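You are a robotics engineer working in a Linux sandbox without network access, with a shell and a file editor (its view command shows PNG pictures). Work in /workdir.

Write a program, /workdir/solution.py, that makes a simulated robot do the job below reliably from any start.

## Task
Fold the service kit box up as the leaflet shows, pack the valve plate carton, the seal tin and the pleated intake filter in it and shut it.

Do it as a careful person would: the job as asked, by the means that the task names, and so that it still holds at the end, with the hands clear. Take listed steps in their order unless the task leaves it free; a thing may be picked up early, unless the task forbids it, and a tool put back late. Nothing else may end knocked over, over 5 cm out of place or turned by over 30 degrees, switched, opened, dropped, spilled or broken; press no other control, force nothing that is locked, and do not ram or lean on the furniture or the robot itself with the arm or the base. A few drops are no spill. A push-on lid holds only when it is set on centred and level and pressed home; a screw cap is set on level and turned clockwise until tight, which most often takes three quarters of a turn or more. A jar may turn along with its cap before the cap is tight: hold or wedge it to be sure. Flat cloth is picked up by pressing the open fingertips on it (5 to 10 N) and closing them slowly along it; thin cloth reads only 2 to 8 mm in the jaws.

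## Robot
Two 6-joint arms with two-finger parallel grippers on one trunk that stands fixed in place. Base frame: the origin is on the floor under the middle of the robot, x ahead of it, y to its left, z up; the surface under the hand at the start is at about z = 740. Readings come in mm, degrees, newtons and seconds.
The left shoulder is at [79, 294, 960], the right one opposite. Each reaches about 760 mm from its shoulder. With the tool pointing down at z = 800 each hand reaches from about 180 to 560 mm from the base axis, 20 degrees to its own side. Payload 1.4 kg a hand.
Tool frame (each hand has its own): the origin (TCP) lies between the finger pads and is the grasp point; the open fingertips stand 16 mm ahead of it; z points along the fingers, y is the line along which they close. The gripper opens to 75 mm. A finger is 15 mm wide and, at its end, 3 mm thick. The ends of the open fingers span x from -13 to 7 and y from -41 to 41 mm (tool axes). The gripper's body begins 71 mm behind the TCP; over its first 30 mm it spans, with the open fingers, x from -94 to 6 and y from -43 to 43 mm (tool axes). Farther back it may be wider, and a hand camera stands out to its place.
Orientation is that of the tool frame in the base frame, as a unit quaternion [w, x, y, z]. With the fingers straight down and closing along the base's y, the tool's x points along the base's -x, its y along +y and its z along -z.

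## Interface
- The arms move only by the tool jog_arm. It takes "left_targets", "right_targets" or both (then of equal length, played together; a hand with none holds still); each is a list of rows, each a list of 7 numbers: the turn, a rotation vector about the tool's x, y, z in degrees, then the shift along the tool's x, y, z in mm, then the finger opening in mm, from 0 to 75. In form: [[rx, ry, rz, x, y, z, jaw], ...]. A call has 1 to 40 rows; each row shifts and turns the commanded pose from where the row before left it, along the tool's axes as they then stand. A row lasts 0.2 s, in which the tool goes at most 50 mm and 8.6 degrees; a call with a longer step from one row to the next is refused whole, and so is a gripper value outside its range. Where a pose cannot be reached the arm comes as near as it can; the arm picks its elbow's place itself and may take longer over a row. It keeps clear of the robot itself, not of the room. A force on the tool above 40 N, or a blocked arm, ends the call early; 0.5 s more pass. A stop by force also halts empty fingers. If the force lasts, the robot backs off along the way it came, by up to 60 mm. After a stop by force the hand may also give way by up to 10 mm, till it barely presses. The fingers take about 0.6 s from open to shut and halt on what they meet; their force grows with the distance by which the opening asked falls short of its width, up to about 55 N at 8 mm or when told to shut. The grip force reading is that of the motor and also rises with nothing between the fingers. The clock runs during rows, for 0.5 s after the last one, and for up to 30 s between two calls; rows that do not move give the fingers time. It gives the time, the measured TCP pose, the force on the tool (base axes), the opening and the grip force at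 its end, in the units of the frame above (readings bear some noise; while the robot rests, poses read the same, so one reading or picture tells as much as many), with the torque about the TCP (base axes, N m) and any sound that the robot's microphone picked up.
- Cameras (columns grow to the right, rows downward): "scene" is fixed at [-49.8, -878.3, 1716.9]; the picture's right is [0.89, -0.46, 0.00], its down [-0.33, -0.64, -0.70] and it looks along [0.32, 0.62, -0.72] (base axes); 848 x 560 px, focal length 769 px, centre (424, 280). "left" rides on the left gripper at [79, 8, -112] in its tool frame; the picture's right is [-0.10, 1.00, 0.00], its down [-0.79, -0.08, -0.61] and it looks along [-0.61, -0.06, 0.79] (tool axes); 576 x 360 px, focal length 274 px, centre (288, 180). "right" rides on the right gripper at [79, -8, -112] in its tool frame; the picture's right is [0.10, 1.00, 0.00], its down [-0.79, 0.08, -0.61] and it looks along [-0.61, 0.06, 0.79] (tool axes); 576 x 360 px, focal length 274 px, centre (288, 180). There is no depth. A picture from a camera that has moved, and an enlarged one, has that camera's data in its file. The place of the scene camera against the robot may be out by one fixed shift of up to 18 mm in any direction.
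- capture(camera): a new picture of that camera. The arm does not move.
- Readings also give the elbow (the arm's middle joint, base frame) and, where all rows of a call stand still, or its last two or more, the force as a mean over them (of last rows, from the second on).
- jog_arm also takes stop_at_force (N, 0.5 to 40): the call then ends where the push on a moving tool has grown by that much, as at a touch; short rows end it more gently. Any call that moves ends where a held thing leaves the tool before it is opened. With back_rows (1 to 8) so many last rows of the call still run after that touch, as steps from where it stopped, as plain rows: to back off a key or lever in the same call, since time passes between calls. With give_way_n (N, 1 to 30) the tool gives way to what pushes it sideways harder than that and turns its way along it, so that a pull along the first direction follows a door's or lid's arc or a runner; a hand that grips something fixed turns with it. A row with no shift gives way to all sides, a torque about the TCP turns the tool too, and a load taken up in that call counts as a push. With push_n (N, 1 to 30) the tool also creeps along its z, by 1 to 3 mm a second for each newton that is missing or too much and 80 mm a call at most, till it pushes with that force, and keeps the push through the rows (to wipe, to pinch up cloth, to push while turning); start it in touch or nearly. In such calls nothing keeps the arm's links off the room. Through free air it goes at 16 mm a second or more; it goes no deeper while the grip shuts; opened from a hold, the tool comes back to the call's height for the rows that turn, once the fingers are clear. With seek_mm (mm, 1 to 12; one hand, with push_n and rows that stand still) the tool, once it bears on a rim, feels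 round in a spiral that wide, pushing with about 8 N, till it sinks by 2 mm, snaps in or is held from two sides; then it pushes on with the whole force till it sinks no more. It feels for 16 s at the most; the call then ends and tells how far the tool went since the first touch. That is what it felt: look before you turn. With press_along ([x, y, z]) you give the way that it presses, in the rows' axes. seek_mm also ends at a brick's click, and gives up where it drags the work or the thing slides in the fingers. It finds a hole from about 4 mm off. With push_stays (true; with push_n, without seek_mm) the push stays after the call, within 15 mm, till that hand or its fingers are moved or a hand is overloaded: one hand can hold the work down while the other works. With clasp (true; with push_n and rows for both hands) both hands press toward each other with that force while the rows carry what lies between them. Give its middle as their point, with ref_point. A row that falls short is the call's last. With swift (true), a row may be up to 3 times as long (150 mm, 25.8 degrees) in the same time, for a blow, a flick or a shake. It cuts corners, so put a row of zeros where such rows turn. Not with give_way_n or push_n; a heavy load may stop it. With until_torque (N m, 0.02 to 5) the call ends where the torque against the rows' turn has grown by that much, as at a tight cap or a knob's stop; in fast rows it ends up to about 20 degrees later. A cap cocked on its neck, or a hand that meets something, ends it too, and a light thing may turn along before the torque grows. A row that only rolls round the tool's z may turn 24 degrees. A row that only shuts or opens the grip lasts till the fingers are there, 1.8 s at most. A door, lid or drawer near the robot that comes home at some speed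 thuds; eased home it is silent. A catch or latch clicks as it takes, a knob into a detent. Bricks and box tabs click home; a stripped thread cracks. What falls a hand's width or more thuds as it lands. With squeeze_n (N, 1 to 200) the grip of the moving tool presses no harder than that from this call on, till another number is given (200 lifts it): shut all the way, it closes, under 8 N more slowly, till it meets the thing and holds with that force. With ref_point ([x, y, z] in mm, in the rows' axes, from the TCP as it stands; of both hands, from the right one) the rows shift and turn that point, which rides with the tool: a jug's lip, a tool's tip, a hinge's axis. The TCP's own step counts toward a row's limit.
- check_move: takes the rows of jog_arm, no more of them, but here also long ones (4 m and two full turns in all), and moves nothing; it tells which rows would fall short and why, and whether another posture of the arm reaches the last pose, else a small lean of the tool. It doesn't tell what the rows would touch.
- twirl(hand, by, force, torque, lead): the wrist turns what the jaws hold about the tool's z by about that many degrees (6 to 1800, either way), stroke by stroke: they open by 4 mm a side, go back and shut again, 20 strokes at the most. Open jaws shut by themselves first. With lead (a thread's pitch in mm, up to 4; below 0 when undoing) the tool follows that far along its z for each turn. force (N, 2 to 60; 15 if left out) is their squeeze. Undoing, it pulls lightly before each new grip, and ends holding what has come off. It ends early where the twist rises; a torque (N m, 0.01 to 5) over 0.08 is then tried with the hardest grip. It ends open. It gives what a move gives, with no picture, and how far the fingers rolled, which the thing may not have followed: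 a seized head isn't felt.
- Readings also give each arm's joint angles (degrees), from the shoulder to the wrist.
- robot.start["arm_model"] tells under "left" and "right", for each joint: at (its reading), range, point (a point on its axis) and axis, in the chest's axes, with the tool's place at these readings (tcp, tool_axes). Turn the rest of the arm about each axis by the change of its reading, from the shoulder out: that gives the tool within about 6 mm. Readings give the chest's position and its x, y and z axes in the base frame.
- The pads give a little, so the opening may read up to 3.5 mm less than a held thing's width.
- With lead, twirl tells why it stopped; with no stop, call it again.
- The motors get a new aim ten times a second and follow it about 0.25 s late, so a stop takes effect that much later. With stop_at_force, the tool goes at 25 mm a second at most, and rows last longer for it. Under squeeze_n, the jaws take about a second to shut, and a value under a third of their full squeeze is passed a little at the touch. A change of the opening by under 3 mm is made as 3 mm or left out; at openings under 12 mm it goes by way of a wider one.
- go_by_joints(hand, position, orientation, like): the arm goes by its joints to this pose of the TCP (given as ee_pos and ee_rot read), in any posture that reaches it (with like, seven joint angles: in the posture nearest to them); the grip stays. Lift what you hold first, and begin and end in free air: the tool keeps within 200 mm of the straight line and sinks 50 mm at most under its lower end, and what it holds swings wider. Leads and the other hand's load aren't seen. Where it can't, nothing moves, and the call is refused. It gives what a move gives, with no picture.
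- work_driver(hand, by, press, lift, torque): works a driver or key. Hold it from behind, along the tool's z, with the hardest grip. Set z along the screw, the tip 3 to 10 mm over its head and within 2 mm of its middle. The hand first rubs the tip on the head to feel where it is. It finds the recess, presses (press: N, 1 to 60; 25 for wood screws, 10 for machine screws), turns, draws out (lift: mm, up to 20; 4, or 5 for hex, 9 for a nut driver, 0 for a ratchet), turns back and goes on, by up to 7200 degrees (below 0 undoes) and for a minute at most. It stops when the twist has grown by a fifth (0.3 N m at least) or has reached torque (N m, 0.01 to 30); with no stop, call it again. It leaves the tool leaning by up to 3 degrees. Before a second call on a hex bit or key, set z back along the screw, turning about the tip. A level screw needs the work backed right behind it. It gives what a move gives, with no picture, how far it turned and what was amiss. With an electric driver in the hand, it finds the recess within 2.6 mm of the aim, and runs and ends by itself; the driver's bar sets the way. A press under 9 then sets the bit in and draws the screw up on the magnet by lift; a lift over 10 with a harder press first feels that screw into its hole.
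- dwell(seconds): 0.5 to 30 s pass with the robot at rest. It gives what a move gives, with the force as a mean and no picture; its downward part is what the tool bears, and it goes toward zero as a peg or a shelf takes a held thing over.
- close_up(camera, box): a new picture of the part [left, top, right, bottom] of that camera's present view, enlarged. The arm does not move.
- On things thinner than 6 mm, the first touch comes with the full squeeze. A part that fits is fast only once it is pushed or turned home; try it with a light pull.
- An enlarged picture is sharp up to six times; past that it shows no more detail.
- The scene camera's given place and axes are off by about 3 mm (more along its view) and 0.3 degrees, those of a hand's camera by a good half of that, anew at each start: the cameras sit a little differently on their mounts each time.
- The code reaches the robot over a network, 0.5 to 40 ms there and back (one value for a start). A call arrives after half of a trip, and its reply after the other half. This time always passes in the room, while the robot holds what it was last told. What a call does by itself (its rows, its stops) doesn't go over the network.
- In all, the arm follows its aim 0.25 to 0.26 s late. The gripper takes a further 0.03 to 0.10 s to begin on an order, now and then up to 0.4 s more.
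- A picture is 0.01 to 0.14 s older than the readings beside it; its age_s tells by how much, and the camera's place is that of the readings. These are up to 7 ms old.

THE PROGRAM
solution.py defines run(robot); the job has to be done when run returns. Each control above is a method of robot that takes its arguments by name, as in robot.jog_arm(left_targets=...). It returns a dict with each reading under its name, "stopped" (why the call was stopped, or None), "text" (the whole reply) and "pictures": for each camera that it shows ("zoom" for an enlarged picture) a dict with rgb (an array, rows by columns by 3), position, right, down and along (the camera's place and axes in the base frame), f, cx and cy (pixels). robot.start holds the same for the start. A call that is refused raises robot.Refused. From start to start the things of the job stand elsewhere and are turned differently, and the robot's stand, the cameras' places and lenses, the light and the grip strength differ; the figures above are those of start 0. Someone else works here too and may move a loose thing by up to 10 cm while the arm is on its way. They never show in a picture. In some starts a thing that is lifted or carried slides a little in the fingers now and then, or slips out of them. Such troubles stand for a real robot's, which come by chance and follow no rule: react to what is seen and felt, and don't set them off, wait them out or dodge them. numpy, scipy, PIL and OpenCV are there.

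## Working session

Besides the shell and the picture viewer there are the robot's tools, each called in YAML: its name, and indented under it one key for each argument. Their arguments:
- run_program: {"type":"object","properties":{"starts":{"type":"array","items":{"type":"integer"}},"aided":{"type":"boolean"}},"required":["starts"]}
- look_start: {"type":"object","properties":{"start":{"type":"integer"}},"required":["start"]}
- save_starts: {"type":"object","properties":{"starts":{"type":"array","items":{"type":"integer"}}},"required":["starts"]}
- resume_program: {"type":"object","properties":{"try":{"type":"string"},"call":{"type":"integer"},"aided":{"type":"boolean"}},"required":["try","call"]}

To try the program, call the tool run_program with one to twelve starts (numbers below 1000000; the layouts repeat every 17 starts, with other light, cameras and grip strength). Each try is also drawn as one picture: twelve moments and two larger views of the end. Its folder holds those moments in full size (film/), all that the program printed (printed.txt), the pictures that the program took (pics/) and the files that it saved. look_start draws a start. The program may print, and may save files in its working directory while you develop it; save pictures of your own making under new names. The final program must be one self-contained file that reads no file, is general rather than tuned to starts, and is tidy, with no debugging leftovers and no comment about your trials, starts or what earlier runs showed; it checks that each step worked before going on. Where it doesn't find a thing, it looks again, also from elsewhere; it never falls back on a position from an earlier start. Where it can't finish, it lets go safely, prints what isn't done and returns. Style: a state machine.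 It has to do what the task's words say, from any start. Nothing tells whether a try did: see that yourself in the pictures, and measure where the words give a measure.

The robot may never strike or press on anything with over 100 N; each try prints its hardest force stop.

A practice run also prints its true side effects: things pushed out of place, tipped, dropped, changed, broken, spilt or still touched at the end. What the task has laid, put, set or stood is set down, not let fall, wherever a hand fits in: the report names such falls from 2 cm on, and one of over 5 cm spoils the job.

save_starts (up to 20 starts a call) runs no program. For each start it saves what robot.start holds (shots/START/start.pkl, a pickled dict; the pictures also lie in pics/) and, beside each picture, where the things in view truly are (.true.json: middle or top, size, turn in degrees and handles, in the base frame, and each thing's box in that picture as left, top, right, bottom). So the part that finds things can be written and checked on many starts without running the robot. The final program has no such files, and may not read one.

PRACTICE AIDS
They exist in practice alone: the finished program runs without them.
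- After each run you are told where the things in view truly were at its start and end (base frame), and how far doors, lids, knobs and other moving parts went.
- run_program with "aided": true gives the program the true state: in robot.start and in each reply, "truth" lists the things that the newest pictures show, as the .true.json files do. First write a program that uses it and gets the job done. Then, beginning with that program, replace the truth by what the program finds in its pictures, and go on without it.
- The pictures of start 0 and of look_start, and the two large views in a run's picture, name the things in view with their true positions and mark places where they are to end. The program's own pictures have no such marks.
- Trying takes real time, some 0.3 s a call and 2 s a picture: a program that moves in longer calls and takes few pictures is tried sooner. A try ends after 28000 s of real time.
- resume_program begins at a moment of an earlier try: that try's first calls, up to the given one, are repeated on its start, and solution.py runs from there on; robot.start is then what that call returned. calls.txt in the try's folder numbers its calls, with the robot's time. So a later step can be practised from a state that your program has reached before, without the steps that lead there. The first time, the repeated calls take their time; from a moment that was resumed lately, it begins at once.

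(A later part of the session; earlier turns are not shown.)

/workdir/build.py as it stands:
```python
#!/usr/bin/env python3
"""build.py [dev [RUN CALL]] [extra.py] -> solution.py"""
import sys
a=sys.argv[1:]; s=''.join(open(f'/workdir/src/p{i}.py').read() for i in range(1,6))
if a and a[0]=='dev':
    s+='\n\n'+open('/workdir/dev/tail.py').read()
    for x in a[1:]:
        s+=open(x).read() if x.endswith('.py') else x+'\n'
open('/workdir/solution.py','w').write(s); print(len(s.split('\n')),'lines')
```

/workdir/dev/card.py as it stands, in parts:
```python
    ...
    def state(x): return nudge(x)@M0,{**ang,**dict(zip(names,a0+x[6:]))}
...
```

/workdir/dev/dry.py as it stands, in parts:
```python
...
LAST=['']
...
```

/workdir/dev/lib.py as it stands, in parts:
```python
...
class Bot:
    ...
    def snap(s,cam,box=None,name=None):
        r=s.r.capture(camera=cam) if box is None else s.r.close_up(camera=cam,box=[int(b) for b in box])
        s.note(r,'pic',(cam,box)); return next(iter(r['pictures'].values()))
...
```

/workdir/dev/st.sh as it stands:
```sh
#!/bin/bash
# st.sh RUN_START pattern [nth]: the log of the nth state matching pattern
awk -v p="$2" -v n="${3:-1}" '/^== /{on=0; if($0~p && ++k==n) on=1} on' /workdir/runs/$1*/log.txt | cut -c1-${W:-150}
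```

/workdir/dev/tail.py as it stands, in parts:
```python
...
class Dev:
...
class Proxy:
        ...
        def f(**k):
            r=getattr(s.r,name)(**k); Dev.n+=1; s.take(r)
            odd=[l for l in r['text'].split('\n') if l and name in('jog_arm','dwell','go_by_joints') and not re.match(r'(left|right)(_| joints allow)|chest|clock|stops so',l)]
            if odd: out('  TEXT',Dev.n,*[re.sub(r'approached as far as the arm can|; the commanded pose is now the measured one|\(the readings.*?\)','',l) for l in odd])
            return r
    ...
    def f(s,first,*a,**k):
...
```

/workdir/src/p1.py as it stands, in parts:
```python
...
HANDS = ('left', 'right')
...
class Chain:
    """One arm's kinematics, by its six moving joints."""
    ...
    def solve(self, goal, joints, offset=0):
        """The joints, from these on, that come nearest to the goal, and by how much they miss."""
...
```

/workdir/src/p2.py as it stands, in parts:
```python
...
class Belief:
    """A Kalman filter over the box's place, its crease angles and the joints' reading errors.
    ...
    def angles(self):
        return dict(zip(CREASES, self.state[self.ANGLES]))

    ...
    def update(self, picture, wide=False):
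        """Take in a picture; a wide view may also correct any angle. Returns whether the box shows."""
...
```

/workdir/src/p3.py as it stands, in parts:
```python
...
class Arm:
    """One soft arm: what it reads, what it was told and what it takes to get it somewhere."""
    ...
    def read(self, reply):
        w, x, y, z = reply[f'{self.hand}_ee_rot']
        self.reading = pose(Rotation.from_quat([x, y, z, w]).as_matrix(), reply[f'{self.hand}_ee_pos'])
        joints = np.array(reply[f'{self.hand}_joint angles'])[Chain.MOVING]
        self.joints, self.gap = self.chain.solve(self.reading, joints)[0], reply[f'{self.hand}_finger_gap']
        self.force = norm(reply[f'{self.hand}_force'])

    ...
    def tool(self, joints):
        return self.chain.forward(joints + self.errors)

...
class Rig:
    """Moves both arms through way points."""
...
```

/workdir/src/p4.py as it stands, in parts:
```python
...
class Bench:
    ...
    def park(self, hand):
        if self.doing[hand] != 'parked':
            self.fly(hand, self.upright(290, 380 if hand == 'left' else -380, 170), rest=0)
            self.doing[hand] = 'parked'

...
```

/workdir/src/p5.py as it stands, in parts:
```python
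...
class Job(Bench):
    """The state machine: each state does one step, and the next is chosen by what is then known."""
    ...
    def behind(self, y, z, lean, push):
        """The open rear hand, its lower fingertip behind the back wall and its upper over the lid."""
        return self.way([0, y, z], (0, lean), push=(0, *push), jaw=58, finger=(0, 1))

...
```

resume_program:
  try: "122_start135"
  call: 695
  aided: true

```text
start 135: the program ran to its end; ended at 1276 s after 90 calls; force stops 0; side effects: none; picture: runs/123_start135/film.png
truly, at the start (base frame, mm): service kit box middle [459.0, -34.0, 741.0], turned -178.0 degrees; valve plate carton middle [540.0, -422.0, 749.0], turned 66.0 degrees; service kit box inside top [459.0, -36.0, 743.0], turned -178.0 degrees; seal tin middle [525.0, 221.0, 750.0], turned 13.0 degrees; pleated intake filter middle [608.0, 147.0, 751.0], turned 64.0 degrees; service kit box right back ear middle [353.0, -134.0, 741.0], turned to 0.0 degrees (shut 90.0, open 0.0); service kit box right side middle [348.0, -39.0, 741.0], turned to 0.0 degrees (shut 90.0, open 0.0); service kit box right lid wing middle [367.0, -227.0, 741.0], turned to 0.0 degrees (shut 90.0, open 0.0); service kit box back wall middle [463.0, -130.0, 741.0], turned to -0.0 degrees (shut 90.0, open 0.0); service kit box lid middle [467.0, -220.0, 741.0], turned to -0.0 degrees (shut 90.0, open 0.0); service kit box right front ear middle [344.0, 58.0, 741.0], turned to -0.0 degrees (shut 90.0, open 0.0); service kit box lid flap middle [471.0, -306.0, 741.0], turned to 0.0 degrees (shut 90.0, open 0.0); service kit box front wall middle [455.0, 62.0, 741.0], turned to -0.0 degrees (shut 90.0, open 0.0); service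 kit box wall top middle [454.0, 89.0, 741.0], turned to -0.0 degrees (shut 90.0, open 0.0); service kit box left back ear middle [573.0, -124.0, 741.0], turned to 0.0 degrees (shut 90.0, open 0.0); service kit box left lid wing middle [567.0, -219.0, 741.0], turned to 0.0 degrees (shut 90.0, open 0.0)
truly, at the end (base frame, mm): service kit box middle [380.0, -41.0, 741.0], turned -175.0 degrees; valve plate carton middle [346.0, -52.0, 752.0], turned -86.0 degrees; service kit box inside top [380.0, -42.0, 743.0], turned -175.0 degrees; seal tin middle [420.0, -73.0, 753.0], turned 87.0 degrees; pleated intake filter middle [413.0, -14.0, 754.0], turned -16.0 degrees; service kit box lid flap middle [400.0, -275.0, 839.0], turned to 62.4 degrees (shut 90.0, open 0.0); service kit box right lid wing middle [316.0, -217.0, 809.0], turned to 99.7 degrees (shut 90.0, open 0.0); service kit box lid middle [395.0, -215.0, 791.0], turned to -0.9 degrees (shut 90.0, open 0.0); service kit box left lid wing middle [475.0, -203.0, 809.0], turned to 94.1 degrees (shut 90.0, open 0.0); service kit box right back ear middle [326.0, -114.0, 766.0], turned to 88.8 degrees (shut 90.0, open 0.0); service kit box back wall middle [388.0, -134.0, 752.0], turned to 26.3 degrees (shut 90.0, open 0.0); service kit box left back ear middle [445.0, -104.0, 766.0], turned to 88.5 degrees (shut 90.0, open 0.0); service kit box right side middle [294.0, -48.0, 766.0], turned to 89.5 degrees (shut 90.0, open 0.0); service kit box wall top middle [374.0, 28.0, 789.0], turned to 91.9 degrees (shut 90.0, open 0.0); service kit box front wall middle [374.0, 31.0, 766.0], turned to 89.4 degrees (shut 90.0, open 0.0); service kit box inner wall middle [374.0, 24.0, 766.0], turned to 87.3 degrees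 (shut 90.0, open 0.0)
truly, parts that move: service kit box right back ear turns from 90 (shut) to 0 (open) degrees: 0 at the start, 0 to 88.9 on the way, 88.8 at the end; service kit box right side turns from 90 (shut) to 0 (open) degrees: 0 at the start, 0 to 89.5 on the way, 89.5 at the end; service kit box right lid wing turns from 90 (shut) to 0 (open) degrees: 0 at the start, 0 to 99.7 on the way, 99.7 at the end; service kit box back wall turns from 90 (shut) to 0 (open) degrees: -0 at the start, -0 to 26.4 on the way, 26.3 at the end; service kit box lid turns from 90 (shut) to 0 (open) degrees: -0 at the start, -0.9 to -0 on the way, -0.9 at the end; service kit box right front ear turns from 90 (shut) to 0 (open) degrees: -0 at the start, -0 to 89.6 on the way, 89.6 at the end; service kit box lid flap turns from 90 (shut) to 0 (open) degrees: 0 at the start, 0 to 62.4 on the way, 62.4 at the end; service kit box front wall turns from 90 (shut) to 0 (open) degrees: -0 at the start, -0 to 90.6 on the way, 89.4 at the end
shut failed: the right hand cannot reach [ 411. -326.  883.]
shut failed: the right hand cannot reach [ 409. -327.  883.]
shut failed: the right hand cannot reach [ 409. -327.  883.]
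shut failed: the right hand cannot reach [ 409. -327.  883.]
end: calls 785 clock 1276.4 states 6
```

```bash
cd /workdir && W=170 dev/st.sh 123_start135 shut 1 | grep -v "survey:" | head -24; echo; W=170 dev/st.sh 118_start135 shut 1 | head -14; cat src/p3.py
```

```text
== 717 t=1184 shut
 718 raise_back:1877 l[0,-87,82] e[0,0,-3] g0 |
  look 719 l 130/2 box5,0,0
 720 raise_back:1878 l[1,-64,65] e[1,2,-1] g0 |
 723 raise_back:1880 l[-1,-67,52] e[-1,-1,-1] f[0,0,-6] g0 |
 724 raise_back:1881 l[1,-65,50] e[1,1,-3] f[0,3,-18]F19 g0 | top=89 inner=90
TROUBLE 724 the right hand cannot reach [ 411. -326.  883.]
 725 withdraw:1308 l[-1,-58,60] e[-1,8,7] g20 |
 726 park:1070 l[61,-424,169] e[4,3,-1] g75 |
  look 732 l 241/0 box6,1,0
  look 732 r 351/3 box4,1,0
  look 732 l 127/0 box5,1,0
  look 732 r 214/1 box5,1,-0

== 517 t=859 shut
 518 raise_back:1851 l[-1,-88,84] e[-1,-1,-1] g0 |
  look 519 l 112/2 box5,1,-0
 520 raise_back:1852 l[0,-66,65] e[0,0,-1] g0 |
 521 raise_back:1854 l[0,-68,52] e[0,-2,-1] f[0,0,-6] g0 |
 522 raise_back:1855 l[0,-68,50] e[0,-2,-3] f[0,3,-18]F21 g0 |
 523 raise_back:1857 r[-1,290,112] e[-1,0,2] g58 |
  look 524 r 161/3 box5,2,-0
 525 raise_back:1858 r[1,290,22] e[1,0,2] g58 |
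 526 raise_back:1861 r[0,70,41] e[0,0,3] f[0,-6,-1] g58 | back=91 lid=40
 527 raise_back:1862 r[-1,71,39] e[-1,0,2] f[0,-3,-4] g58 | lid=51 be+=92 be-=92
 528 raise_back:1865 l[-3,-126,101] e[-3,0,-2] g0 | inner=96
 529 tuck:1884 r[-2,71,37] e[-2,0,-0] f[0,-3,-4] g58 | lid=56
 530 tuck:1885 l[11,-81,136] e[3,-2,1] g45 |


# ---------------------------------------------------------------- motion

def opposite(hand):
    return HANDS[1 - HANDS.index(hand)]


def hand_for(place):
    return 'left' if place[1] > 0 else 'right'


class Way:
    """A way point: the tool's pose, the point of it that works, its push and the jaws' opening."""

    WRIST, CAMERA = np.array([-44, 0, -170]), np.array([79, 0, -112])
    RIM = along_outline([(6, 46), (-94, 46), (-94, -46), (6, -46), (6, 46)], 10)[0]
    BODY = np.vstack([RIM + [0, 0, -71], RIM + [0, 0, -105], CAMERA + 25 * np.r_[np.eye(3), -np.eye(3)]])

    def __init__(self, tool, point=TIP, push=(0, 0, 0), jaw=None):
        self.tool, self.jaw = tool, jaw
        self.point, self.push = np.array(point, float), np.array(push, float)

    @property
    def spot(self):
        return apply(self.tool, self.point)

    def moved(self, motion):
        return Way(motion @ self.tool, self.point, self.push, self.jaw)

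    def raised(self, height):
        return self.moved(translation(0, 0, height))

    def room(self, points):
        """How far the hand's body and camera are from these points."""
        return cdist(apply(self.tool, self.BODY), points).min()

    def room_from(self, other):
        """How far the hand is from one at another way point; the robot keeps the wrists apart."""
        wrists = norm(apply(self.tool, self.WRIST) - apply(other.tool, self.WRIST))
        return min(self.room(apply(other.tool, self.BODY)), wrists - 160)


class Arm:
    """One soft arm: what it reads, what it was told and what it takes to get it somewhere."""

    STIFFNESS = np.array([80, 80, 80, 10, 10, 10])  # N m per radian
    GIVE = 0.6  # mm per N that the readings run ahead of a loaded fingertip
    # the hand as balls (x, y, z, radius) that have to keep off the robot's stand
    BULK = np.array([(*Way.WRIST, 60), (*Way.CAMERA, 28), (-44, 75, -86, 15), (-44, -75, -86, 15),
                     *itertools.product([0], (41, -41), (16, -15, -45), [9])])

    def __init__(self, start, hand):
        self.hand, self.chain = hand, Chain(start, hand)
        self.read(start)
        self.told(self.reading, 75)
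        self.halt()
        self.lost = False  # after a stop, the robot's command is known only roughly
        self.last_seen, self.errors, self.point = self.joints, np.zeros(6), TIP
        self.mount = self.lens = inverse(self.reading) @ Picture(hand, start['pictures'][hand]).read
        self.sense = np.zeros(6)  # which way each joint moved last
        self.friction = np.array([[0.25, 1.3, 0.3, 0.4, 0.55, 0.6], [0.25, 1.2, 1.1, 0.4, 0.55, 0.6]])

    def read(self, reply):
        w, x, y, z = reply[f'{self.hand}_ee_rot']
        self.reading = pose(Rotation.from_quat([x, y, z, w]).as_matrix(), reply[f'{self.hand}_ee_pos'])
        joints = np.array(reply[f'{self.hand}_joint angles'])[Chain.MOVING]
        self.joints, self.gap = self.chain.solve(self.reading, joints)[0], reply[f'{self.hand}_finger_gap']
        self.force = norm(reply[f'{self.hand}_force'])

    def told(self, tool, jaw):
        self.command, self.jaw = tool, jaw
        self.sent = self.chain.solve(tool, self.joints)[0]

    def halt(self):
        self.wanted, self.push = self.joints, np.zeros(3)

    def tool(self, joints):
        return self.chain.forward(joints + self.errors)

    def way(self, push=(0, 0, 0), jaw=None):
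        """The way point that the arm is aiming at, with another push or opening."""
        return Way(self.tool(self.wanted), self.point, push, jaw)

    @property
    def spot(self):
        """Where the working point truly is."""
        return apply(self.tool(self.joints), self.point) - self.GIVE * self.push

    def solve(self, tool, near=None):
        if near is None:
            x, y, _ = tool[:3, 3] - self.chain.points[0]
            near = np.array([slope(y, x), 35, 75, 60, 90, 0])
        return self.chain.solve(tool, near, self.errors)

    def reach(self, tool, near=None):
        joints, miss = self.solve(tool, near)
        require(miss < 8, f'the {self.hand} hand cannot reach {tool[:3, 3].round()}')
        return joints

    def nearest(self, way, near):
        """The way point, or the nearest one within reach."""
        return Way(self.tool(self.solve(way.tool, near)[0]), way.point, way.push, way.jaw)

    def forearm(self, way):
        """Points along the forearm and on to the wrist, with the hand at a way point."""
        elbow, end, wrist = self.chain.links(self.solve(way.tool)[0] + self.errors)[2][2:5]
        return np.vstack([np.linspace(elbow, end, 12), wrist])

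    def ease(self, *ways):
        """The least room, roughly in degrees, to a joint's limit, full stretch or the stand."""
        room = [25]
        for way in ways:
            joints, miss = self.solve(way.tool)
            room += [*(joints - self.chain.low - miss), *(self.chain.high - joints - miss),
                     joints[2] - 25 - miss]
            for tool in (way.tool, self.chain.forward(joints + self.load(joints, way.point, way.push))):
                balls = apply(tool, self.BULK[:, :3])
                room += list((np.linalg.norm(balls - np.clip(balls, *STAND), axis=1) - self.BULK[:, 3]) / 2)
        return min(room)

    def jacobian(self, joints, point):
        tool, jacobian, _ = self.chain.links(joints + self.errors)
        return jacobian[:3] + np.cross(jacobian[3:].T, tool[:3, :3] @ point).T

    def load(self, joints, point, push):
        """How far the command has to lead the joints to exert a push; too long a lead stops a call."""
        lead = push @ self.jacobian(joints, point) / 1000 / self.STIFFNESS
        return np.degrees(lead) * min(1, 135 / (norm(self.jacobian(joints, np.zeros(3)) @ lead) + 1))

    def order(self, joints, point, push):
        """The command that brings the joints there against their friction, and exerts the push."""
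        self.sense = np.clip(self.sense + 5 * (joints - self.wanted), -1, 1)
        self.wanted, self.point, self.push = joints, point, push
        drag = (self.friction[0] * (self.sense + 1) + self.friction[1] * (self.sense - 1)) / 2
        aims = joints + self.load(joints, point, push) + drag
        return self.chain.forward(np.clip(aims, self.chain.low + 0.5, self.chain.high - 0.5))

    def learn_friction(self, before):
        """After a free move: how far each joint that moved has stayed behind its command."""
        lag, went = self.sent - self.joints, self.joints - before
        for i, most in enumerate([1.2, 2.2, 2.2, 1.2, 1.2, 1.2]):
            if abs(went[i]) > 0.3 and self.sense[i] == np.sign(went[i]) and abs(lag[i]) < most:
                side = int(went[i] < 0)
                self.friction[side, i] += 0.4 * (lag[i] * self.sense[i] - self.friction[side, i])


class Rig:
    """Moves both arms through way points."""

    FORCE = 34  # pushes are kept to this reading, well short of the one that stops a call

    def __init__(self, robot):
        self.robot = robot
        self.arms = {hand: Arm(robot.start, hand) for hand in HANDS}
        self.clicks = 0  # how many have been heard

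    def call(self, name, **arguments):
        try:
            reply = getattr(self.robot, name)(**arguments)
        except self.robot.Refused as refusal:
            raise Trouble(str(refusal))
        self.clicks += ''.join(re.findall('heard:.*', reply['text'])).count('click')
        if 'left_ee_pos' in reply:
            for arm in self.arms.values():
                arm.read(reply)
        return reply

    def picture(self, hand):
        return Picture(hand, self.call('capture', camera=hand)['pictures'][hand])

    def wait(self, seconds):
        self.call('dwell', seconds=seconds)

    def move(self, plan, speed=25, swing=6, rest=0, **options):
        """Go through each hand's way points, by at most speed mm and swing degrees a row."""
        arms = {hand: self.arms[hand] for hand in plan}
        last = {hand: arm.way(arm.push, arm.jaw) for hand, arm in arms.items()}
        joints, path = {hand: arm.wanted for hand, arm in arms.items()}, []
        for i in range(max(map(len, plan.values()))):
            ways = {hand: copy.copy(ways[min(i, len(ways) - 1)]) for hand, ways in plan.items()}
            count = 1
            for hand, way in ways.items():
                way.jaw = last[hand].jaw if way.jaw is None else way.jaw
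                most = max(12, norm(arms[hand].push) + self.FORCE - arms[hand].force)
                way.push = way.push * min(1, most / (norm(way.push) + 1e-6))
                count = max(count, norm((way.tool - last[hand].tool)[:3, 3]) / speed,
                            norm(turn_between(last[hand].tool, way.tool)) / swing,
                            norm(way.push - last[hand].push) / 5)
            for t in np.linspace(0, 1, math.ceil(count - 1e-6) + 1)[1:]:
                path.append({})
                for hand, way in ways.items():
                    was = last[hand]
                    joints[hand] = (arms[hand].reach(way.tool, joints[hand]) if t == 1 else
                                    arms[hand].solve(blend(was.tool, way.tool, t), joints[hand])[0])
                    jaw = was.jaw + t * (way.jaw - was.jaw) if was.jaw and way.jaw else way.jaw
                    path[-1][hand] = joints[hand], way.point, was.push + t * (way.push - was.push), jaw
            last = ways
        goals = [{hand: (arms[hand].order(*aim), jaw) for hand, (*aim, jaw) in step.items()}
                 for step in path]
        self.play(goals + goals[-1:] * rest, rest > 1, **options)

    def grip(self, hand, jaw, squeeze=200):
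        self.play([{hand: (self.arms[hand].command, jaw)}], squeeze_n=squeeze)
        return self.arms[hand].gap

    def settle(self, hand):
        """Nudge the joints that friction holds short of their aims."""
        arm = self.arms[hand]
        for _ in range(3):
            if norm(arm.spot - arm.way().spot) < 1.5:
                return
            error = arm.wanted - arm.joints
            sense, off = np.sign(error), abs(error) > [0.08, 0.08, 0.08, 0.15, 0.15, 0.4]
            friction = np.where(error > 0, *arm.friction)
            stuck = (arm.sent - arm.joints) * sense > friction - 0.2
            aims = np.where(stuck, arm.sent + np.clip(error, -1, 1), arm.wanted + sense * friction)
            arm.sense = np.where(off, sense, arm.sense)
            self.play([{hand: (arm.chain.forward(np.where(off, aims, arm.sent)), arm.jaw)}] * 2, True)

    def track(self, hand, way, most=12, tries=1, tolerance=2):
        """Go to a way point under an unknown load: what the tool falls short by adds to its push."""
        arm = self.arms[hand]
        for i in range(tries):
            miss, jacobian = arm.way().spot - arm.spot, arm.jacobian(arm.wanted, arm.point)
            if i and norm(miss) < tolerance:
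                return
            push = arm.push + 0.7 * np.linalg.solve(jacobian / arm.STIFFNESS @ jacobian.T / 1000, miss)
            push *= min(1, most / (norm(push) + 1e-6))
            self.move({hand: [Way(way.tool, way.point, push, way.jaw)]}, speed=6, swing=5)

    def rows(self, goals):
        """The goals, with more in between where a step would be too long for one row."""
        rows, last = [], {hand: (self.arms[hand].command, None) for hand in goals[0]}
        for goal in goals:
            count = max(max(norm((tool - last[hand][0])[:3, 3]) / 49,
                            norm(turn_between(last[hand][0], tool)) / 8.5, 1)
                        for hand, (tool, _) in goal.items())
            rows += [{hand: (blend(last[hand][0], tool, t), jaw) for hand, (tool, jaw) in goal.items()}
                     for t in np.linspace(0, 1, math.ceil(count) + 1)[1:]]
            last = goal
        return rows

    def jog(self, rows, **options):
        """One call of jog_arm. Returns how many rows were done, and why the next one was not."""
        for hand in rows[0]:
            tools = [self.arms[hand].command] + [row[hand][0] for row in rows]
            options[f'{hand}_targets'] = [
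                np.r_[turn_between(a, b), (inverse(a) @ b)[:3, 3], np.clip(row[hand][1], 0, 75)].tolist()
                for a, b, row in zip(tools, tools[1:], rows)]
        reply = self.call('jog_arm', **options)
        short = re.search(r'\w+ hand out of reach.*', reply['text'])
        stop = reply['stopped'] or short and short[0]
        at = re.search(r'row (\d+)', stop or '')
        row = min(int(at[1]), len(rows)) if at else len(rows)
        for hand, arm in self.arms.items():
            tool, jaw = rows[row - 1].get(hand, (arm.command, arm.jaw))
            if reply['stopped']:
                tool, arm.lost = arm.reading, True
            elif short := re.search(f'{hand} hand out of reach.*?short by ([0-9.]+)', reply['text']):
                last = rows[row - 2][hand][0] if row > 1 else arm.command
                part = float(short[1]) / (norm((tool - last)[:3, 3]) + 0.1)
                tool, arm.lost = blend(tool, last, min(part, 1)), True
            arm.told(tool, jaw)
        return row - bool(stop), stop

    def anchor(self, hand):
        """In free air: give the command outright if it is not known."""
        arm = self.arms[hand]
        if arm.lost:
            like = np.zeros(7)
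            like[Chain.MOVING] = arm.sent
            turned = np.roll(Rotation.from_matrix(arm.command[:3, :3]).as_quat(), 1)
            with contextlib.suppress(Trouble):
                self.call('go_by_joints', hand=hand, position=arm.command[:3, 3].tolist(),
                          orientation=turned.tolist(), like=like.tolist())
                arm.lost = False

    def play(self, goals, learn=False, **options):
        """Command the goals, each {hand: (pose, opening)}, and go on after harmless stops."""
        before, stops = {hand: self.arms[hand].joints for hand in goals[0]}, 0
        while goals:
            rows = self.rows(goals)
            pushing = {hand: (arm.command, arm.jaw) for hand, arm in self.arms.items() if arm.push.any()}
            done, stop = self.jog(rows[:40], **options)
            goals, stops = rows[done:], stops + bool(stop)
            if stop and (stops > 3 or not self.remedy(stop, list(before))):
                for hand in before:
                    self.arms[hand].halt()
                raise Trouble(stop)
            if stop and pushing and 'other arm' not in stop:
                goals = self.resumed([{**pushing, **row} for row in rows], done, pushing)
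        for hand, joints in before.items():
            if learn and not self.arms[hand].push.any():
                self.arms[hand].learn_friction(joints)

    def resumed(self, rows, done, pushing):
        """The rows still to do, led by some that slowly build up the pushes which a stop took off."""
        last = rows[done - 1] if done else {**rows[0], **pushing}
        return [{hand: (blend(self.arms[hand].reading, tool, t), jaw) for hand, (tool, jaw) in last.items()}
                for t in np.linspace(0, 1, 9)[1:]] + rows[done:]

    def remedy(self, stop, hands):
        """Whether the rows can go on: the touch was meant or harmless, or room has been made."""
        if 'held thing left' in stop:
            return self.arms[re.search('left|right', stop)[0]].jaw > 5
        if 'force' in stop or 'blocked' in stop:
            return all(norm(self.arms[hand].push) > 8 for hand in hands)
        if "robot's body" in stop:  # back away, or no later move could begin
            arm = self.arms[re.search('left|right', stop)[0]]
            self.jog([{arm.hand: (translation(25, 0, 0) @ arm.command, arm.jaw)}])
        if 'other arm' not in stop or len(hands) > 1:
            return False
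        arm, other = self.arms[hands[0]], self.arms[opposite(hands[0])]
        away = apply(other.reading, Way.WRIST) - apply(arm.reading, Way.WRIST)
        way = other.way(other.push)
        way = way.moved(about(way.spot, 6 * unit(np.cross([0, 0, 1], away))))
        if other.ease(way) < 0:
            return False
        self.move({other.hand: [way]}, swing=3)
        return True
```

```bash
cd /workdir && sed -n '/^class Chain/,$p' src/p1.py; sed -n 290,440p src/p5.py
```

```text
class Chain:
    """One arm's kinematics, by its six moving joints."""

    MOVING = [0, 1, 3, 4, 5, 6]

    def __init__(self, start, hand):
        model, chest = start['arm_model'][hand], np.array(start['chest position'])
        self.zero = np.array(model['at'])[self.MOVING]
        self.points = np.array(model['point'])[self.MOVING] + chest
        self.axes = np.array([unit(model['axis'][i]) for i in self.MOVING])
        self.low, self.high = np.array(model['range'])[self.MOVING].T
        self.tool = pose_from_axes(model['tool_axes'], model['tcp'] + chest)

    def links(self, joints):
        """The tool's pose, its Jacobian (shift, then turn, per radian) and where the joints are."""
        turns = turn(self.axes * (joints - self.zero)[:, None])
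        link, points, axes = np.eye(4), [], []
        for point, axis, rotation in zip(self.points, self.axes, turns):
            points.append(apply(link, point))
            axes.append(link[:3, :3] @ axis)
            link = link @ pose(rotation, point - rotation @ point)
        tool = link @ self.tool
        return tool, np.c_[np.cross(axes, tool[:3, 3] - points), axes].T, points

    def forward(self, joints):
        return self.links(joints)[0]

    def solve(self, goal, joints, offset=0):
        """The joints, from these on, that come nearest to the goal, and by how much they miss."""
        for _ in range(40):
            tool, jacobian, _ = self.links(joints + offset)
            swing = tool[:3, :3] @ np.radians(turn_between(tool, goal))
            error = np.r_[goal[:3, 3] - tool[:3, 3], 200 * swing]
            if norm(error) < 0.05:
                break
            jacobian[3:] *= 200
            normal = jacobian.T @ jacobian + 100 * np.eye(6)
            step = np.degrees(np.linalg.solve(normal, jacobian.T @ error))
            joints = np.clip(joints + step * min(1, 20 / abs(step).max()), self.low, self.high)
        return joints, norm(error)


# ---------------------------------------------------------------- the blank and the items

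def both_halves(right):
    return right + mirrored(right)


def mirrored(outline):
    return [(-x, y) for x, y in outline[::-1]]


CARD = 3.0
SIDE = [(86.5, -68.2), (135, -68.2), (135, 68.2), (86.5, 68.2)]
FRONT_EAR = [(90, -68.2), (90, -127), (123.3, -127), (133.2, -107.2), (133.2, -68.2)]
BACK_EAR = [(90, 68.2), (133.2, 68.2), (133.2, 105), (123.3, 124.8), (90, 124.8)]
WING = [(82, 127), (91, 128.7), (98.5, 134), (106.5, 143), (114.5, 155), (122.3, 171),
        (122.3, 232.3), (82, 248)]
INNER = [(30, -172), (32, -175), (63, -175), (65, -172), (81, -172), (84.3, -126.6)]

# name: the panel that it hangs on, a point on its crease, the crease's axis, its flat outline
PANELS = {
    'base': (None, (0, 0), (1, 0), both_halves([(86.5, -71.6), (86.5, 71.6)])),
    'front': ('base', (0, -71.6), (-1, 0), both_halves([(87.8, -119.6), (87.8, -71.6)])),
    'top': ('front', (0, -119.6), (-1, 0), both_halves([(84.5, -126.6), (84.5, -119.6)])),
    'inner': ('top', (0, -126.6), (-1, 0), both_halves(INNER)),
    'back': ('base', (0, 71.6), (1, 0), both_halves([(87, 71.6), (87, 120.5)])),
    'lid': ('back', (0, 119.7), (1, 0), both_halves([(83, 119.7), (83, 254.5)])),
    'flap': ('lid', (0, 252.4), (1, 0), both_halves([(78, 252.4), (65.6, 294.2)])),
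    'side+': ('base', (86.5, 0), (0, -1), SIDE),
    'side-': ('base', (-86.5, 0), (0, 1), mirrored(SIDE)),
    'front ear+': ('side+', (111, -68.2), (-1, 0), FRONT_EAR),
    'front ear-': ('side-', (-111, -68.2), (-1, 0), mirrored(FRONT_EAR)),
    'back ear+': ('side+', (111, 68.2), (1, 0), BACK_EAR),
    'back ear-': ('side-', (-111, 68.2), (1, 0), mirrored(BACK_EAR)),
    'wing+': ('lid', (82, 186), (0, -1), WING),
    'wing-': ('lid', (-82, 186), (0, 1), mirrored(WING)),
}
CREASES = list(PANELS)[1:]


def signed(name, sign):
    return name + ('+' if sign > 0 else '-')


def disc(radius):
    return [(radius * cos(a), radius * sin(a)) for a in range(0, 360, 15)]


# name: outline from above, height, width between the fingers
ITEMS = {
    'carton': ([(46, 29), (-46, 29), (-46, -29), (46, -29)], 18, 58),
    'tin': (disc(26.5), 20, 53),
    'filter': (disc(23), 22, 46),
}


def panel_frames(angles):
    """Where each panel's flat outline goes in the box's frame at these crease angles."""
    frames = {'base': np.eye(4)}
    for name in CREASES:
        parent, point, axis, _ = PANELS[name]
        bend = np.array([*axis, 0.0]) * angles.get(name, 0)
        frames[name] = frames[parent] @ about([*point, CARD / 2], bend)
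    return frames


def carried_by(name):
    """A panel and all that hang on it."""
    return [name] + [m for child in CREASES if PANELS[child][0] == name for m in carried_by(child)]


def along_outline(outline, spacing):
    """Evenly spaced points along an outline, and its direction at each."""
    corners, points, directions = at_height(outline, 0), [], []
    for a, b in zip(corners, corners[1:]):
        count = int(norm(b - a) / spacing)
        points += [a + (b - a) * (i + 0.5) / count for i in range(count)]
        directions += [unit(b - a)] * count
    return np.array(points), np.array(directions)


EDGES = {name: along_outline(panel[3] + panel[3][:1], 4) for name, panel in PANELS.items()}
MOVES_WITH = np.array([[name in carried_by(crease) for crease in CREASES] for name in PANELS])
            ways += [leaning.way(r, z, 6, 1, 75) for r, z in ((60, 5), (60, 65), (-20, 27))]
            ease = min(self.arms[hand].ease(*ways), self.easiest_hold(name, hand)[0])
            return ease - 3 * self.failures[name, hand]

        return max(itertools.product(names, (self.rear, self.front)), key=lambda pair: ease(*pair))

    def pry(self, name, hand):
        """Pinch between a panel's edge and the card behind its crease, and tip the edge up."""
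        station, arm = self.station(name, hand, True), self.arms[hand]
        width, r = station.width, station.width + 6 - 75
        self.approach(hand, station.way(r, 25, 4, -1, 75))
        if self.belief.angles[name] >= self.FLAT:
            return
        self.go(hand, station.way(r, 9, 4, -1, 75), rest=2)
        self.rig.settle(hand)
        self.go(hand, *[station.way(r, 3, 4, -1, 75, (0, -f)) for f in (0, 5)], speed=3, rest=1)
        self.go(hand, station.way(r, 3, 4, -1, 75, (0, -12)))
        self.go(hand, station.way(r, 3, 3.5, -1, 75, (-4, -20)))
        self.belief.doubt({name: (0, 45)})
        self.rig.grip(hand, 0, 11)
        lifted = 0
        for angle in range(0, 36, 5):
            if arm.gap < width - 4:
                break
            out, up = width * cos(angle), width * sin(angle)
            r = min(0, out - math.sqrt(arm.gap ** 2 - up ** 2))
            way = station.way(r, 3, -slope(up - 3, out - r), -1, 0, (-4, -25), arm.gap)
            if arm.solve(way.tool, arm.wanted)[1] > 4:
                break
            self.go(hand, way, squeeze_n=14)
            lifted = angle
        self.rig.wait(1)
        self.belief.expect({name: max(0, 0.6 * (lifted - 12))}, 6)
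        self.belief.disturb(1.5, 0.7)
        self.go(hand, station.way(r - 5, 25, -6, -1, 75), squeeze_n=200)

    def fold(self, name, hand):
        """Bend a raised panel over till it stays up."""
        _, lean, tilts, jaw, stop, enough = self.FOLDS[name[:4]]
        station = self.station(name, hand)

        def way(r, z, push=(0, 0)):
            return station.way(r, z, np.interp(r - station.width, [-8, 6], tilts), 1, jaw, push)

        hold = self.easiest_hold(name, hand)[1] if 'side' in name else Hold(0, 152, 34)
        self.approach(hand, way(station.width + 5, 68), hold)
        for _ in range(2):
            angle = self.belief.angles[name]
            if not self.FLAT <= angle < enough:
                return
            self.stroke(name, hand, way, station.width, 3.5 + lean / 8, 70 if angle < 28 else stop)
            self.look(hand)

    def stroke(self, name, hand, way, width, low, stop):
        """Lead a panel along its arc with one pad, never far ahead of where the pad has got to."""
        arm, first = self.arms[hand], min(self.belief.angles[name], 80)
        low = max(low, width * (sin(first) - 0.3))
        top = low + width * (1 - sin(first)) - 1.5

        def arc(angle, gain=1.0, reached=180):
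            facing = min(angle, reached + 8)
            wound = np.interp(angle, [first, first / 0.65 + 5], [0.1, 1])
            moment = gain * wound * np.interp(angle, [90, 140], [190, 125])
            across = moment / np.interp(angle, [70, 92], [width, top])
            inward = np.interp(facing, [20, 45, 65, 85, 110, 130], [5, 3.5, 2, 0, 0, 1.5])
            inward *= 1 if first < 28 else wound
            push = turn([0, 0, facing])[:2, :2] @ [-inward, across]
            if angle < 90:
                return way(width * cos(angle), low + width * (sin(angle) - sin(first)), push)
            return way(top * cos(angle) + 1.5, top * sin(angle) + 1.5 + max(0, angle - 140) / 8, push)

        edge = width * cos(first)
        self.go(hand, way(edge + 12, 62), way(edge + 10, low + 20), rest=2)
        self.go(hand, way(edge + 8, low), speed=5, rest=2)
        self.rig.settle(hand)
        self.belief.doubt({name: (0, 120)})
        self.go(hand, way(edge, low), arc(first), speed=4)
        angles = np.arange(first, 182, 3)
        path, reached, gain = np.array([arc(angle).spot for angle in angles]), first, 1
        for _ in range(14):
            self.go(hand, *[arc(min(reached + ahead, stop + 10, 180), gain, reached)
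                            for ahead in (10, 20)], speed=6)
            was, reached = reached, angles[np.linalg.norm(path - arm.spot, axis=1).argmin()]
            gain += 0.2 if reached < was + 8 else -0.3 if reached > was + 30 else -0.2 * (gain > 1.1)
            gain = np.clip(gain, 0.5, 1.8)
            if reached >= stop or reached > stop - 16 and gain > 1.3:
                break
        rest = max(first, 0.65 * reached - 8 * (reached < 100))
        if 'side' in name and reached > 100:  # the longer a crease is held, the less it springs back
            self.go(hand, arc(136, 2), speed=6)
            self.rig.wait(12)
            rest = 81
        self.rig.wait(3 if reached > 100 else 1)
        self.belief.expect({name: rest}, 8)
        out = width * cos(rest) + 12
        self.go(hand, arm.way().raised(4), way(out, top + 3), way(out, 70), speed=15, rest=2)

    # ------------------------------------------------------------ moving the box

    @property
    def home(self):
        """The place where the hands best reach what is still to be folded."""
        far_side = self.belief.angles[signed('side', -self.near)]
        return np.array([366 if far_side < 45 else 386, -25 * self.near, 90 + 90 * self.near])

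    def at_home(self, exactly):
        x, y, yaw = self.belief.place - self.home
        return abs(x) < (12 if exactly else 40) and abs(y) < (25 if exactly else 35) and abs(wrap(yaw)) < 8

    def wall_way(self, name, hand, z, jaw):
        return Station(self, hand, name, 35 * self.own_side(hand), 15).way(4, z, 5, 0, jaw)

    def easiest_drag(self, names):
        def ease(name, hand):
            way = self.wall_way(name, hand, 27, 50)
            there = way.moved(on_table(*self.home) @ inverse(self.belief.box))
            return self.arms[hand].ease(way, way.raised(50), there) - 6 * self.failures[name, hand]

        return max(itertools.product(sorted(names), HANDS), key=lambda pair: ease(*pair))

    def drag(self, name, hand):
        """Take the box by a standing side and slide it home."""
        self.approach(hand, self.wall_way(name, hand, 75, 50))
        self.go(hand, self.wall_way(name, hand, 27, 50), rest=1)
        require(0.5 < self.rig.grip(hand, 0, 30) < 8, 'the fingers missed the side')
        self.belief.disturb(6, 3, self.home)
        self.go(hand, self.arms[hand].way().raised(4), self.wall_way(name, hand, 31, 0),
                self.wall_way(name, hand, 27, 0), speed=15, swing=4, rest=2)
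        self.rig.grip(hand, 50)
        self.go(hand, self.wall_way(name, hand, 80, 50), rest=2)
        self.look(hand)

    # ------------------------------------------------------------ ears and front wall

    def turn_ear(self, end, sign):
        """Take a standing ear from above and turn it in about its crease."""
        name, side = signed(f'{end} ear', sign), signed('side', sign)
        hand, hold, stop, toward = ((self.rear, Hold(24 * self.near, -30, 33), 155, 1) if end == 'back'
                                    else (self.front, Hold(0, 150, 15), 138, -1))
        near, now = sign == self.near, self.belief.angles[name]
        first = now  # the wrist may not reach round to the ear as it stands

        def way(angle, z=31, jaw=0, wall=88):
            spot = apply(panel_frames({side: wall, name: angle})[name],
                         [sign * (85 + min(z, 45)), toward * (104 if near else 112), CARD / 2])
            camera = toward * panel_frames({side: wall, name: max(angle, first)})[name][:2, 1]
            lean, camera = (-12 * camera, -camera) if near else ((0, 0), camera)
            return self.way([*spot[:2], z], lean, camera, jaw=jaw)

        while first < now + 40 and self.arms[hand].ease(way(now)) < 3:
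            first += 5
```

```bash
cd /workdir && cat > dev/snap.py <<'E'
import pickle,glob,collections
exec(''.join(open(f'/workdir/src/p{i}.py').read() for i in range(1,6)))
np.set_printoptions(suppress=True,precision=1,linewidth=170)
def load(run,n):
    d=pickle.loads(pickle.load(open(f'/workdir/runs/{run}/snaps.pkl','rb'))[n])
    job=Job.__new__(Job); job.rig=Rig.__new__(Rig); job.arms=job.rig.arms={}; job.put_back=None; job.blind=[]; job.failures=collections.Counter(); job.rig.clicks=d.get('clicks',0)
    for h in HANDS:
        a=job.arms[h]=Arm.__new__(Arm); vars(a).update(d['arms'][h]); a.chain=Chain.__new__(Chain); vars(a.chain).update(d['chains'][h])
    job.belief=Belief(job.arms); vars(job.belief).update(d['belief']); vars(job).update(d['job']); return job
def states(run,name):
    return [int(l.split()[1]) for l in open(f'/workdir/runs/{run}/log.txt') if l.startswith('== ') and l.split(None,3)[3].startswith(name)]
E
python - <<'E'
exec(open('dev/snap.py').read())
runs=['123_start135']+sorted(r.split('/')[-1] for r in glob.glob('runs/118_*'))
for r in runs:
    for n in states(r,'shut')[:1]:
        j=load(r,n); a=j.arms[j.rear]; print(r,n,j.rear,j.belief.place,'err',a.errors)
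        if r==runs[0]: print('low',a.chain.low,'high',a.chain.high)
        for w in (j.behind(290,110,56,(0,0)),j.behind(290,20,56,(0,0))):
            q,m=a.solve(w.tool); print('    ',w.tool[:3,3],q,round(m,1))
E
```

```text
123_start135 717 right [ 385.5  -39.8 -175. ] err [ 0.2 -0.3 -0.3 -0.4 -0.6 -0. ]
low [-148.  -88.    2.  -88.    2. -118.] high [173. 118. 175.  88. 178. 118.]
     [ 410.8 -325.8  883. ] [-21.6  55.4  65.7  88.   42.6 -41.6] 26.9
     [ 410.8 -325.8  793. ] [-21.6  65.   69.2  80.3  42.6 -41.6] 0.0
118_start130 537 left [394.   33.    3.2] err [ 0.3 -0.7  0.9 -1.9  1.3  2.2]
     [378.1 319.6 883. ] [-24.6  43.2  87.2  79.5  38.  -36.8] 0.0
     [378.1 319.6 793. ] [-24.6  54.4  90.1  65.3  38.  -36.8] 0.0
118_start131 521 right [394.4 -30.7 178. ] err [ 0.8 -0.7  0.8 -0.9  0.9 -4.7]
     [ 384.5 -317.5  883. ] [-24.1  44.7  84.4  80.   38.5 -30.3] 0.0
     [ 384.5 -317.5  793. ] [-24.1  55.7  87.3  66.1  38.5 -30.3] 0.0
118_start132 554 left [397.4  28.7   4. ] err [-1.7  0.   0.1  1.4 -0.1 -2.3]
     [377.2 315.  883. ] [-22.1  41.2  90.   73.9  38.9 -30.6] 0.0
     [377.2 315.  793. ] [-22.1  52.6  92.9  59.6  38.9 -30.6] 0.0
118_start133 499 right [ 397.7  -29.2 -180.8] err [-1.3 -0.   0.5  2.2 -0.3  1. ]
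     [ 393.6 -316.2  883. ] [-21.   46.4  80.6  79.   39.9 -36.3] 0.0
     [ 393.6 -316.2  793. ] [-21.   57.   83.6  65.4  39.9 -36.3] 0.0
118_start134 497 right [399.4 -27.3 178.9] err [-2.8  0.9  0.1  5.2  1.9 -1.9]
     [ 393.9 -314.3  883. ] [-19.4  45.   81.8  75.1  37.5 -32.7] 0.0
     [ 393.9 -314.3  793. ] [-19.4  55.7  84.8  61.4  37.5 -32.7] 0.0
118_start135 517 right [ 398.2  -23.4 -182.2] err [ 0.  -0.3  0.1 -0.7 -0.2 -0.2]
     [ 387.3 -310.3  883. ] [-22.3  43.8  85.8  78.2  39.  -33. ] 0.0
     [ 387.3 -310.3  793. ] [-22.3  54.9  88.8  64.2  39.  -33. ] 0.0
118_start136 509 right [394.7 -26.7 175. ] err [-1.  -0.2  0.6  1.2  0.  -2.6]
     [ 369.7 -312.6  883. ] [-23.2  39.4  93.1  72.1  38.5 -29.4] 0.0
     [ 369.7 -312.6  793. ] [-23.2  51.1  96.   57.5  38.5 -29.4] 0.0
118_start137 566 right [397.8 -35.8 173.4] err [-2.8 -0.1  0.8  2.4  2.1  1.1]
     [ 364.9 -320.9  883. ] [-23.3  38.5  94.2  70.6  36.5 -33.5] 0.0
     [ 364.9 -320.9  793. ] [-23.3  50.4  97.1  55.8  36.5 -33.5] 0.0
118_start138 544 right [ 387.9  -28.3 -183.5] err [-0.8 -0.1  0.5  2.3  0.8 -2.8]
     [ 370.5 -314.9  883. ] [-23.4  40.6  90.9  73.4  38.3 -31.2] 0.0
     [ 370.5 -314.9  793. ] [-23.4  52.2  93.8  59.   38.3 -31.2] 0.0
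118_start139 518 right [396.  -26.4 178.3] err [-1.2 -0.1  0.7  3.3 -0.1  0.2]
     [ 387.2 -313.3  883. ] [-21.4  44.2  84.2  75.4  39.3 -34.4] 0.0
     [ 387.2 -313.3  793. ] [-21.4  55.2  87.2  61.4  39.3 -34.4] 0.0
```

```bash
cd /workdir && cat dev/dry.py; head -30 dev/off.py
```

```text
# dry run of solution.py (dev build) on ideal kinematics: dry.py START [dx dy]
import sys,os,json,pickle
os.makedirs('/tmp/dry',exist_ok=True); os.chdir('/tmp/dry')
exec(open('/workdir/solution.py').read())
class Fake:
    Refused=KeyError
    def __init__(s,st):
        s.start=pickle.load(open(f'/workdir/shots/{st}/start.pkl','rb')); s.t=0; s.warn={}
        s.start['truth']=[t for f in glob.glob(f'/workdir/shots/{st}/pics/*.true.json') for t in json.load(open(f))['things']]
    def bind(s,job): s.g=job; s.T={h:a.command.copy() for h,a in job.arms.items()}; s.q={h:a.joints.copy() for h,a in job.arms.items()}; s.jaw={h:a.jaw for h,a in job.arms.items()}
    def reply(s):
        r={'text':'heard: click'*(18 in s.jaw.values()),'stopped':None,'clock':s.t,'pictures':{}}
        for h in HANDS:
            a=s.g.arms[h]; w=a.wanted; T=a.chain.forward(w); x,y,z,k=Rotation.from_matrix(T[:3,:3]).as_quat(); q=np.zeros(7); q[Chain.MOVING]=w
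            r.update({h+'_ee_pos':T[:3,3],h+'_ee_rot':[k,x,y,z],h+'_joint angles':q,h+'_force':a.push,h+'_finger_gap':s.jaw[h] or 55})
        return r
    def jog_arm(s,left_targets=None,right_targets=None,**kw):
        R={h:r for h,r in zip(HANDS,(left_targets,right_targets)) if r}; worst={}
        for i in range(len(next(iter(R.values())))):
            for h,rows in R.items():
                r=rows[i]; assert norm(r[:3])<8.6 and norm(r[3:6])<50; s.T[h]=s.T[h]@pose(turn(r[:3]),r[3:6]); s.jaw[h]=r[6]; k=s.g.arms[h].chain; s.q[h],e=k.solve(s.T[h],s.q[h])
                m=np.minimum(s.q[h]-k.low,k.high-s.q[h])
                if m.min()<3: worst[h[0]+f' J{m.argmin()+1}']=1
                if s.q[h][2]<30: worst[h[0]+' J3']=min(round(s.q[h][2]),worst.get(h[0]+' J3',99))
                x,y,z=apply(s.T[h],Arm.BULK[:,:3]).T; c=np.linalg.norm(np.maximum([x-158,abs(y)-436,abs(z-848)-23],0),axis=0)-Arm.BULK[:,3]
                if c.min()<10: worst[h[0]+' plate']=min(round(c.min()),worst.get(h[0]+' plate',99))
            d=min(norm(apply(s.T['left'],[-43.6,0,-a])-apply(s.T['right'],[-43.6,0,-b])) for a in (170,240) for b in (170,240))
            if d<165: worst['guard']=min(round(d),worst.get('guard',999))
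            s.t+=.2
        s.t+=.5
        if worst:
            out('   !!',worst)
            for k,v in worst.items(): key=(LAST[0],k); s.warn[key]=min(v,s.warn.get(key,999))
        return s.reply()
    def dwell(s,seconds): s.t+=seconds; return s.reply()
    def capture(s,camera): r=s.reply(); r['pictures'][camera]=s.start['pictures'][camera]; return r
    def close_up(s,**k): return s.reply()
LAST=['']
def require(ok,why):
    if not ok and ('reach' in why or 'get to' in why): raise Trouble(why)
def upd(s,p,wide=False):
    p.joints=s.arms[p.hand].joints
    if not s.found: t=Dev.truth['service kit box']; s.state[s.PLACE]=*np.add(t['centre'][:2],OFF),t['yaw']; s.found=True
    return True
def sight(s,name):
    t=Dev.truth.get(LONG[name],dict(centre=[350,300],yaw=0)); return [(Dev.job.items.get(name,np.array([*t['centre'][:2],t['yaw']])),100)]
def nx(s,real=Job.next_state):
    st=real(s); LAST[0]=st and ' '.join(map(str,[st[0].__name__,*st[1:]])); s.bare[8:55,:]=s.bare[55:115,:]=True; SEQ.append(LAST[0]); return st
Belief.update=upd; Picture.sightings=sight; true_mount=lambda m,p:m; Job.next_state=nx; Arm.GIVE=0; Arm.learn_friction=lambda s,b:None
OFF=[float(x) for x in sys.argv[2:4]] or [0,0]
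for st in sys.argv[1].split(','):
    Dev.n=0; Dev.truth={}; Dev.shown={}; Dev.states=0; SEQ=[]; f=Fake(st); print('==',st,end=' '); run(f)
    print('  ',[x for x in SEQ if x and re.match('move|drag|pry side',x)]); print('  ',' ; '.join(f'{a}: {b} {v}' for (a,b),v in f.warn.items()))
from lib import *
import json,cv2,glob
from PIL import Image
def load(f):
    c={k:(np.array(v) if isinstance(v,list) else v) for k,v in json.load(open(f.replace('.png','.json'))).items()}
    c['rgb']=np.array(Image.open(f).convert('RGB')); return c
def rect(c,B,x0,x1,y0,y1,k=3,z=3):
    # picture: columns = box y, rows = box x
    Y,X=np.meshgrid(np.arange(y0,y1,1/k),np.arange(x0,x1,1/k))
    u=proj(c,ap(B,np.stack([X,Y,X*0+z],-1))).astype('f4')
    return cv2.remap(c['rgb'],u[...,0]-.5,u[...,1]-.5,cv2.INTER_CUBIC)
def grid(im,x0,x1,y0,y1,k,st=10):
    im=im.copy(); o=im.copy()
    for y in range(y0,y1,st): cv2.line(o,(int((y-y0)*k),0),(int((y-y0)*k),im.shape[0]),(0,0,255) if y%50 else (255,0,0),1)
    for x in range(x0,x1,st): cv2.line(o,(0,int((x-x0)*k)),(im.shape[1],int((x-x0)*k)),(0,0,255) if x%50 else (255,0,0),1)
    im=cv2.addWeighted(im,.75,o,.25,0)
    for y in range(y0,y1,st):
        if y%50==0: cv2.putText(im,str(y),(int((y-y0)*k),12),0,.45,(255,255,255))
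    for x in range(x0,x1,st):
        if x%50==0: cv2.putText(im,str(x),(0,int((x-x0)*k)),0,.45,(255,255,255))
    return im
def ray(c,u): return unit(c['along']+(u[0]-c['cx'])/c['f']*c['right']+(u[1]-c['cy'])/c['f']*c['down'])
def tri(obs):
    A=np.zeros((3,3));b=np.zeros(3)
    for c,u in obs:
        d=ray(c,u); M=np.eye(3)-np.outer(d,d); A+=M; b+=M@c['position']
    return np.linalg.solve(A,b)
def onz(c,u,z): d=ray(c,u); return c['position']+d*(z-c['position'][2])/d[2]
def sc(s): return load(f'/workdir/shots/{s}/pics/000_scene.png')
```

```bash
cd /workdir && python build.py dev && python - <<'E'
s=open('/workdir/dev/dry.py').read()
a=s.index("def nx(s"); b=s.index("Belief.update=upd")
s=s[:a]+'''ONLY=os.environ.get('ONLY','')
def nx(s,real=Job.next_state):
    st=real(s); LAST[0]=st and ' '.join(map(str,[st[0].__name__,*st[1:]])); s.bare[8:55,:]=s.bare[55:115,:]=True; SEQ.append(LAST[0])
    if st and st[0].__name__ not in('survey','drag','move_aside','note_packed') and re.match(ONLY,LAST[0]) and not('side' in LAST[0] and SEQ.count('x')==0 and not any(x.startswith('drag') for x in SEQ)):
        exact='side' in LAST[0] or s.seated and s.belief.angles['back']<17
        lim=np.array([12,25,8] if exact else [40,35,8]); bad=[]
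        for k in (1,.6,.3):
            fails=[]
            for c in itertools.product((1,-1),repeat=3):
                fake=s.rig.robot.r; start=fake.start; memo={id(start):start}
                j=copy.deepcopy(s,memo) if 0 else None
                prox=s.rig.robot; s.rig.robot=None; j=copy.deepcopy(s); s.rig.robot=prox
                g=copy.copy(fake); g.T=copy.deepcopy(fake.T); g.q=copy.deepcopy(fake.q); g.jaw=dict(fake.jaw); g.warn={}; g.g=j; j.rig.robot=g; Dev.job=j
                j.belief.state[Belief.PLACE]=j.home+k*lim*c*[1,-j.near,-j.near]
                try:
                    for h in HANDS:
                        if j.doing[h]!='parked': j.doing[h]=None; j.park(h)
                    getattr(j,st[0].__name__)(*st[1:])
                except Trouble as e: fails.append(''.join('+-'[v<0] for v in c)+':'+[f.name+str(f.lineno) for f in traceback.extract_tb(e.__traceback__) if f.name in vars(Job)][-1])
                Dev.job=s
            if fails: print('   ',LAST[0],k,lim,fails,flush=True)
            else: break
    return st
'''+s[b:]
open('/workdir/dev/zone.py','w').write(s)
E
time python dev/zone.py 0 2>&1 | cut -c1-230
```

```text
2039 lines
== 0     turn_ear front -1 1 [40 35  8] ['+++:turn_ear1644']
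    rock 1 [40 35  8] ['+++:rock1672']
    hook 1 [40 35  8] ['++-:hook1732']
    tip 1 [12 25  8] ['+-+:tip1840', '+--:tip1855']
    pack tin 1 [40 35  8] ['+++:pack1451', '++-:pack1451']
    shut 1 [40 35  8] ['+++:tuck1911', '++-:raise_back1883', '+--:raise_back1883', '-+-:raise_back1883']
    shut 0.6 [40 35  8] ['++-:raise_back1883', '-+-:raise_back1883']
end: calls 477 clock 727.8000000000202 states 27
   ['move_aside filter', 'pry side- right', 'drag side- right', 'pry side+ right']
   shut: r J4 1
real	2m43.692s
user	2m40.457s
sys	0m2.789s
```

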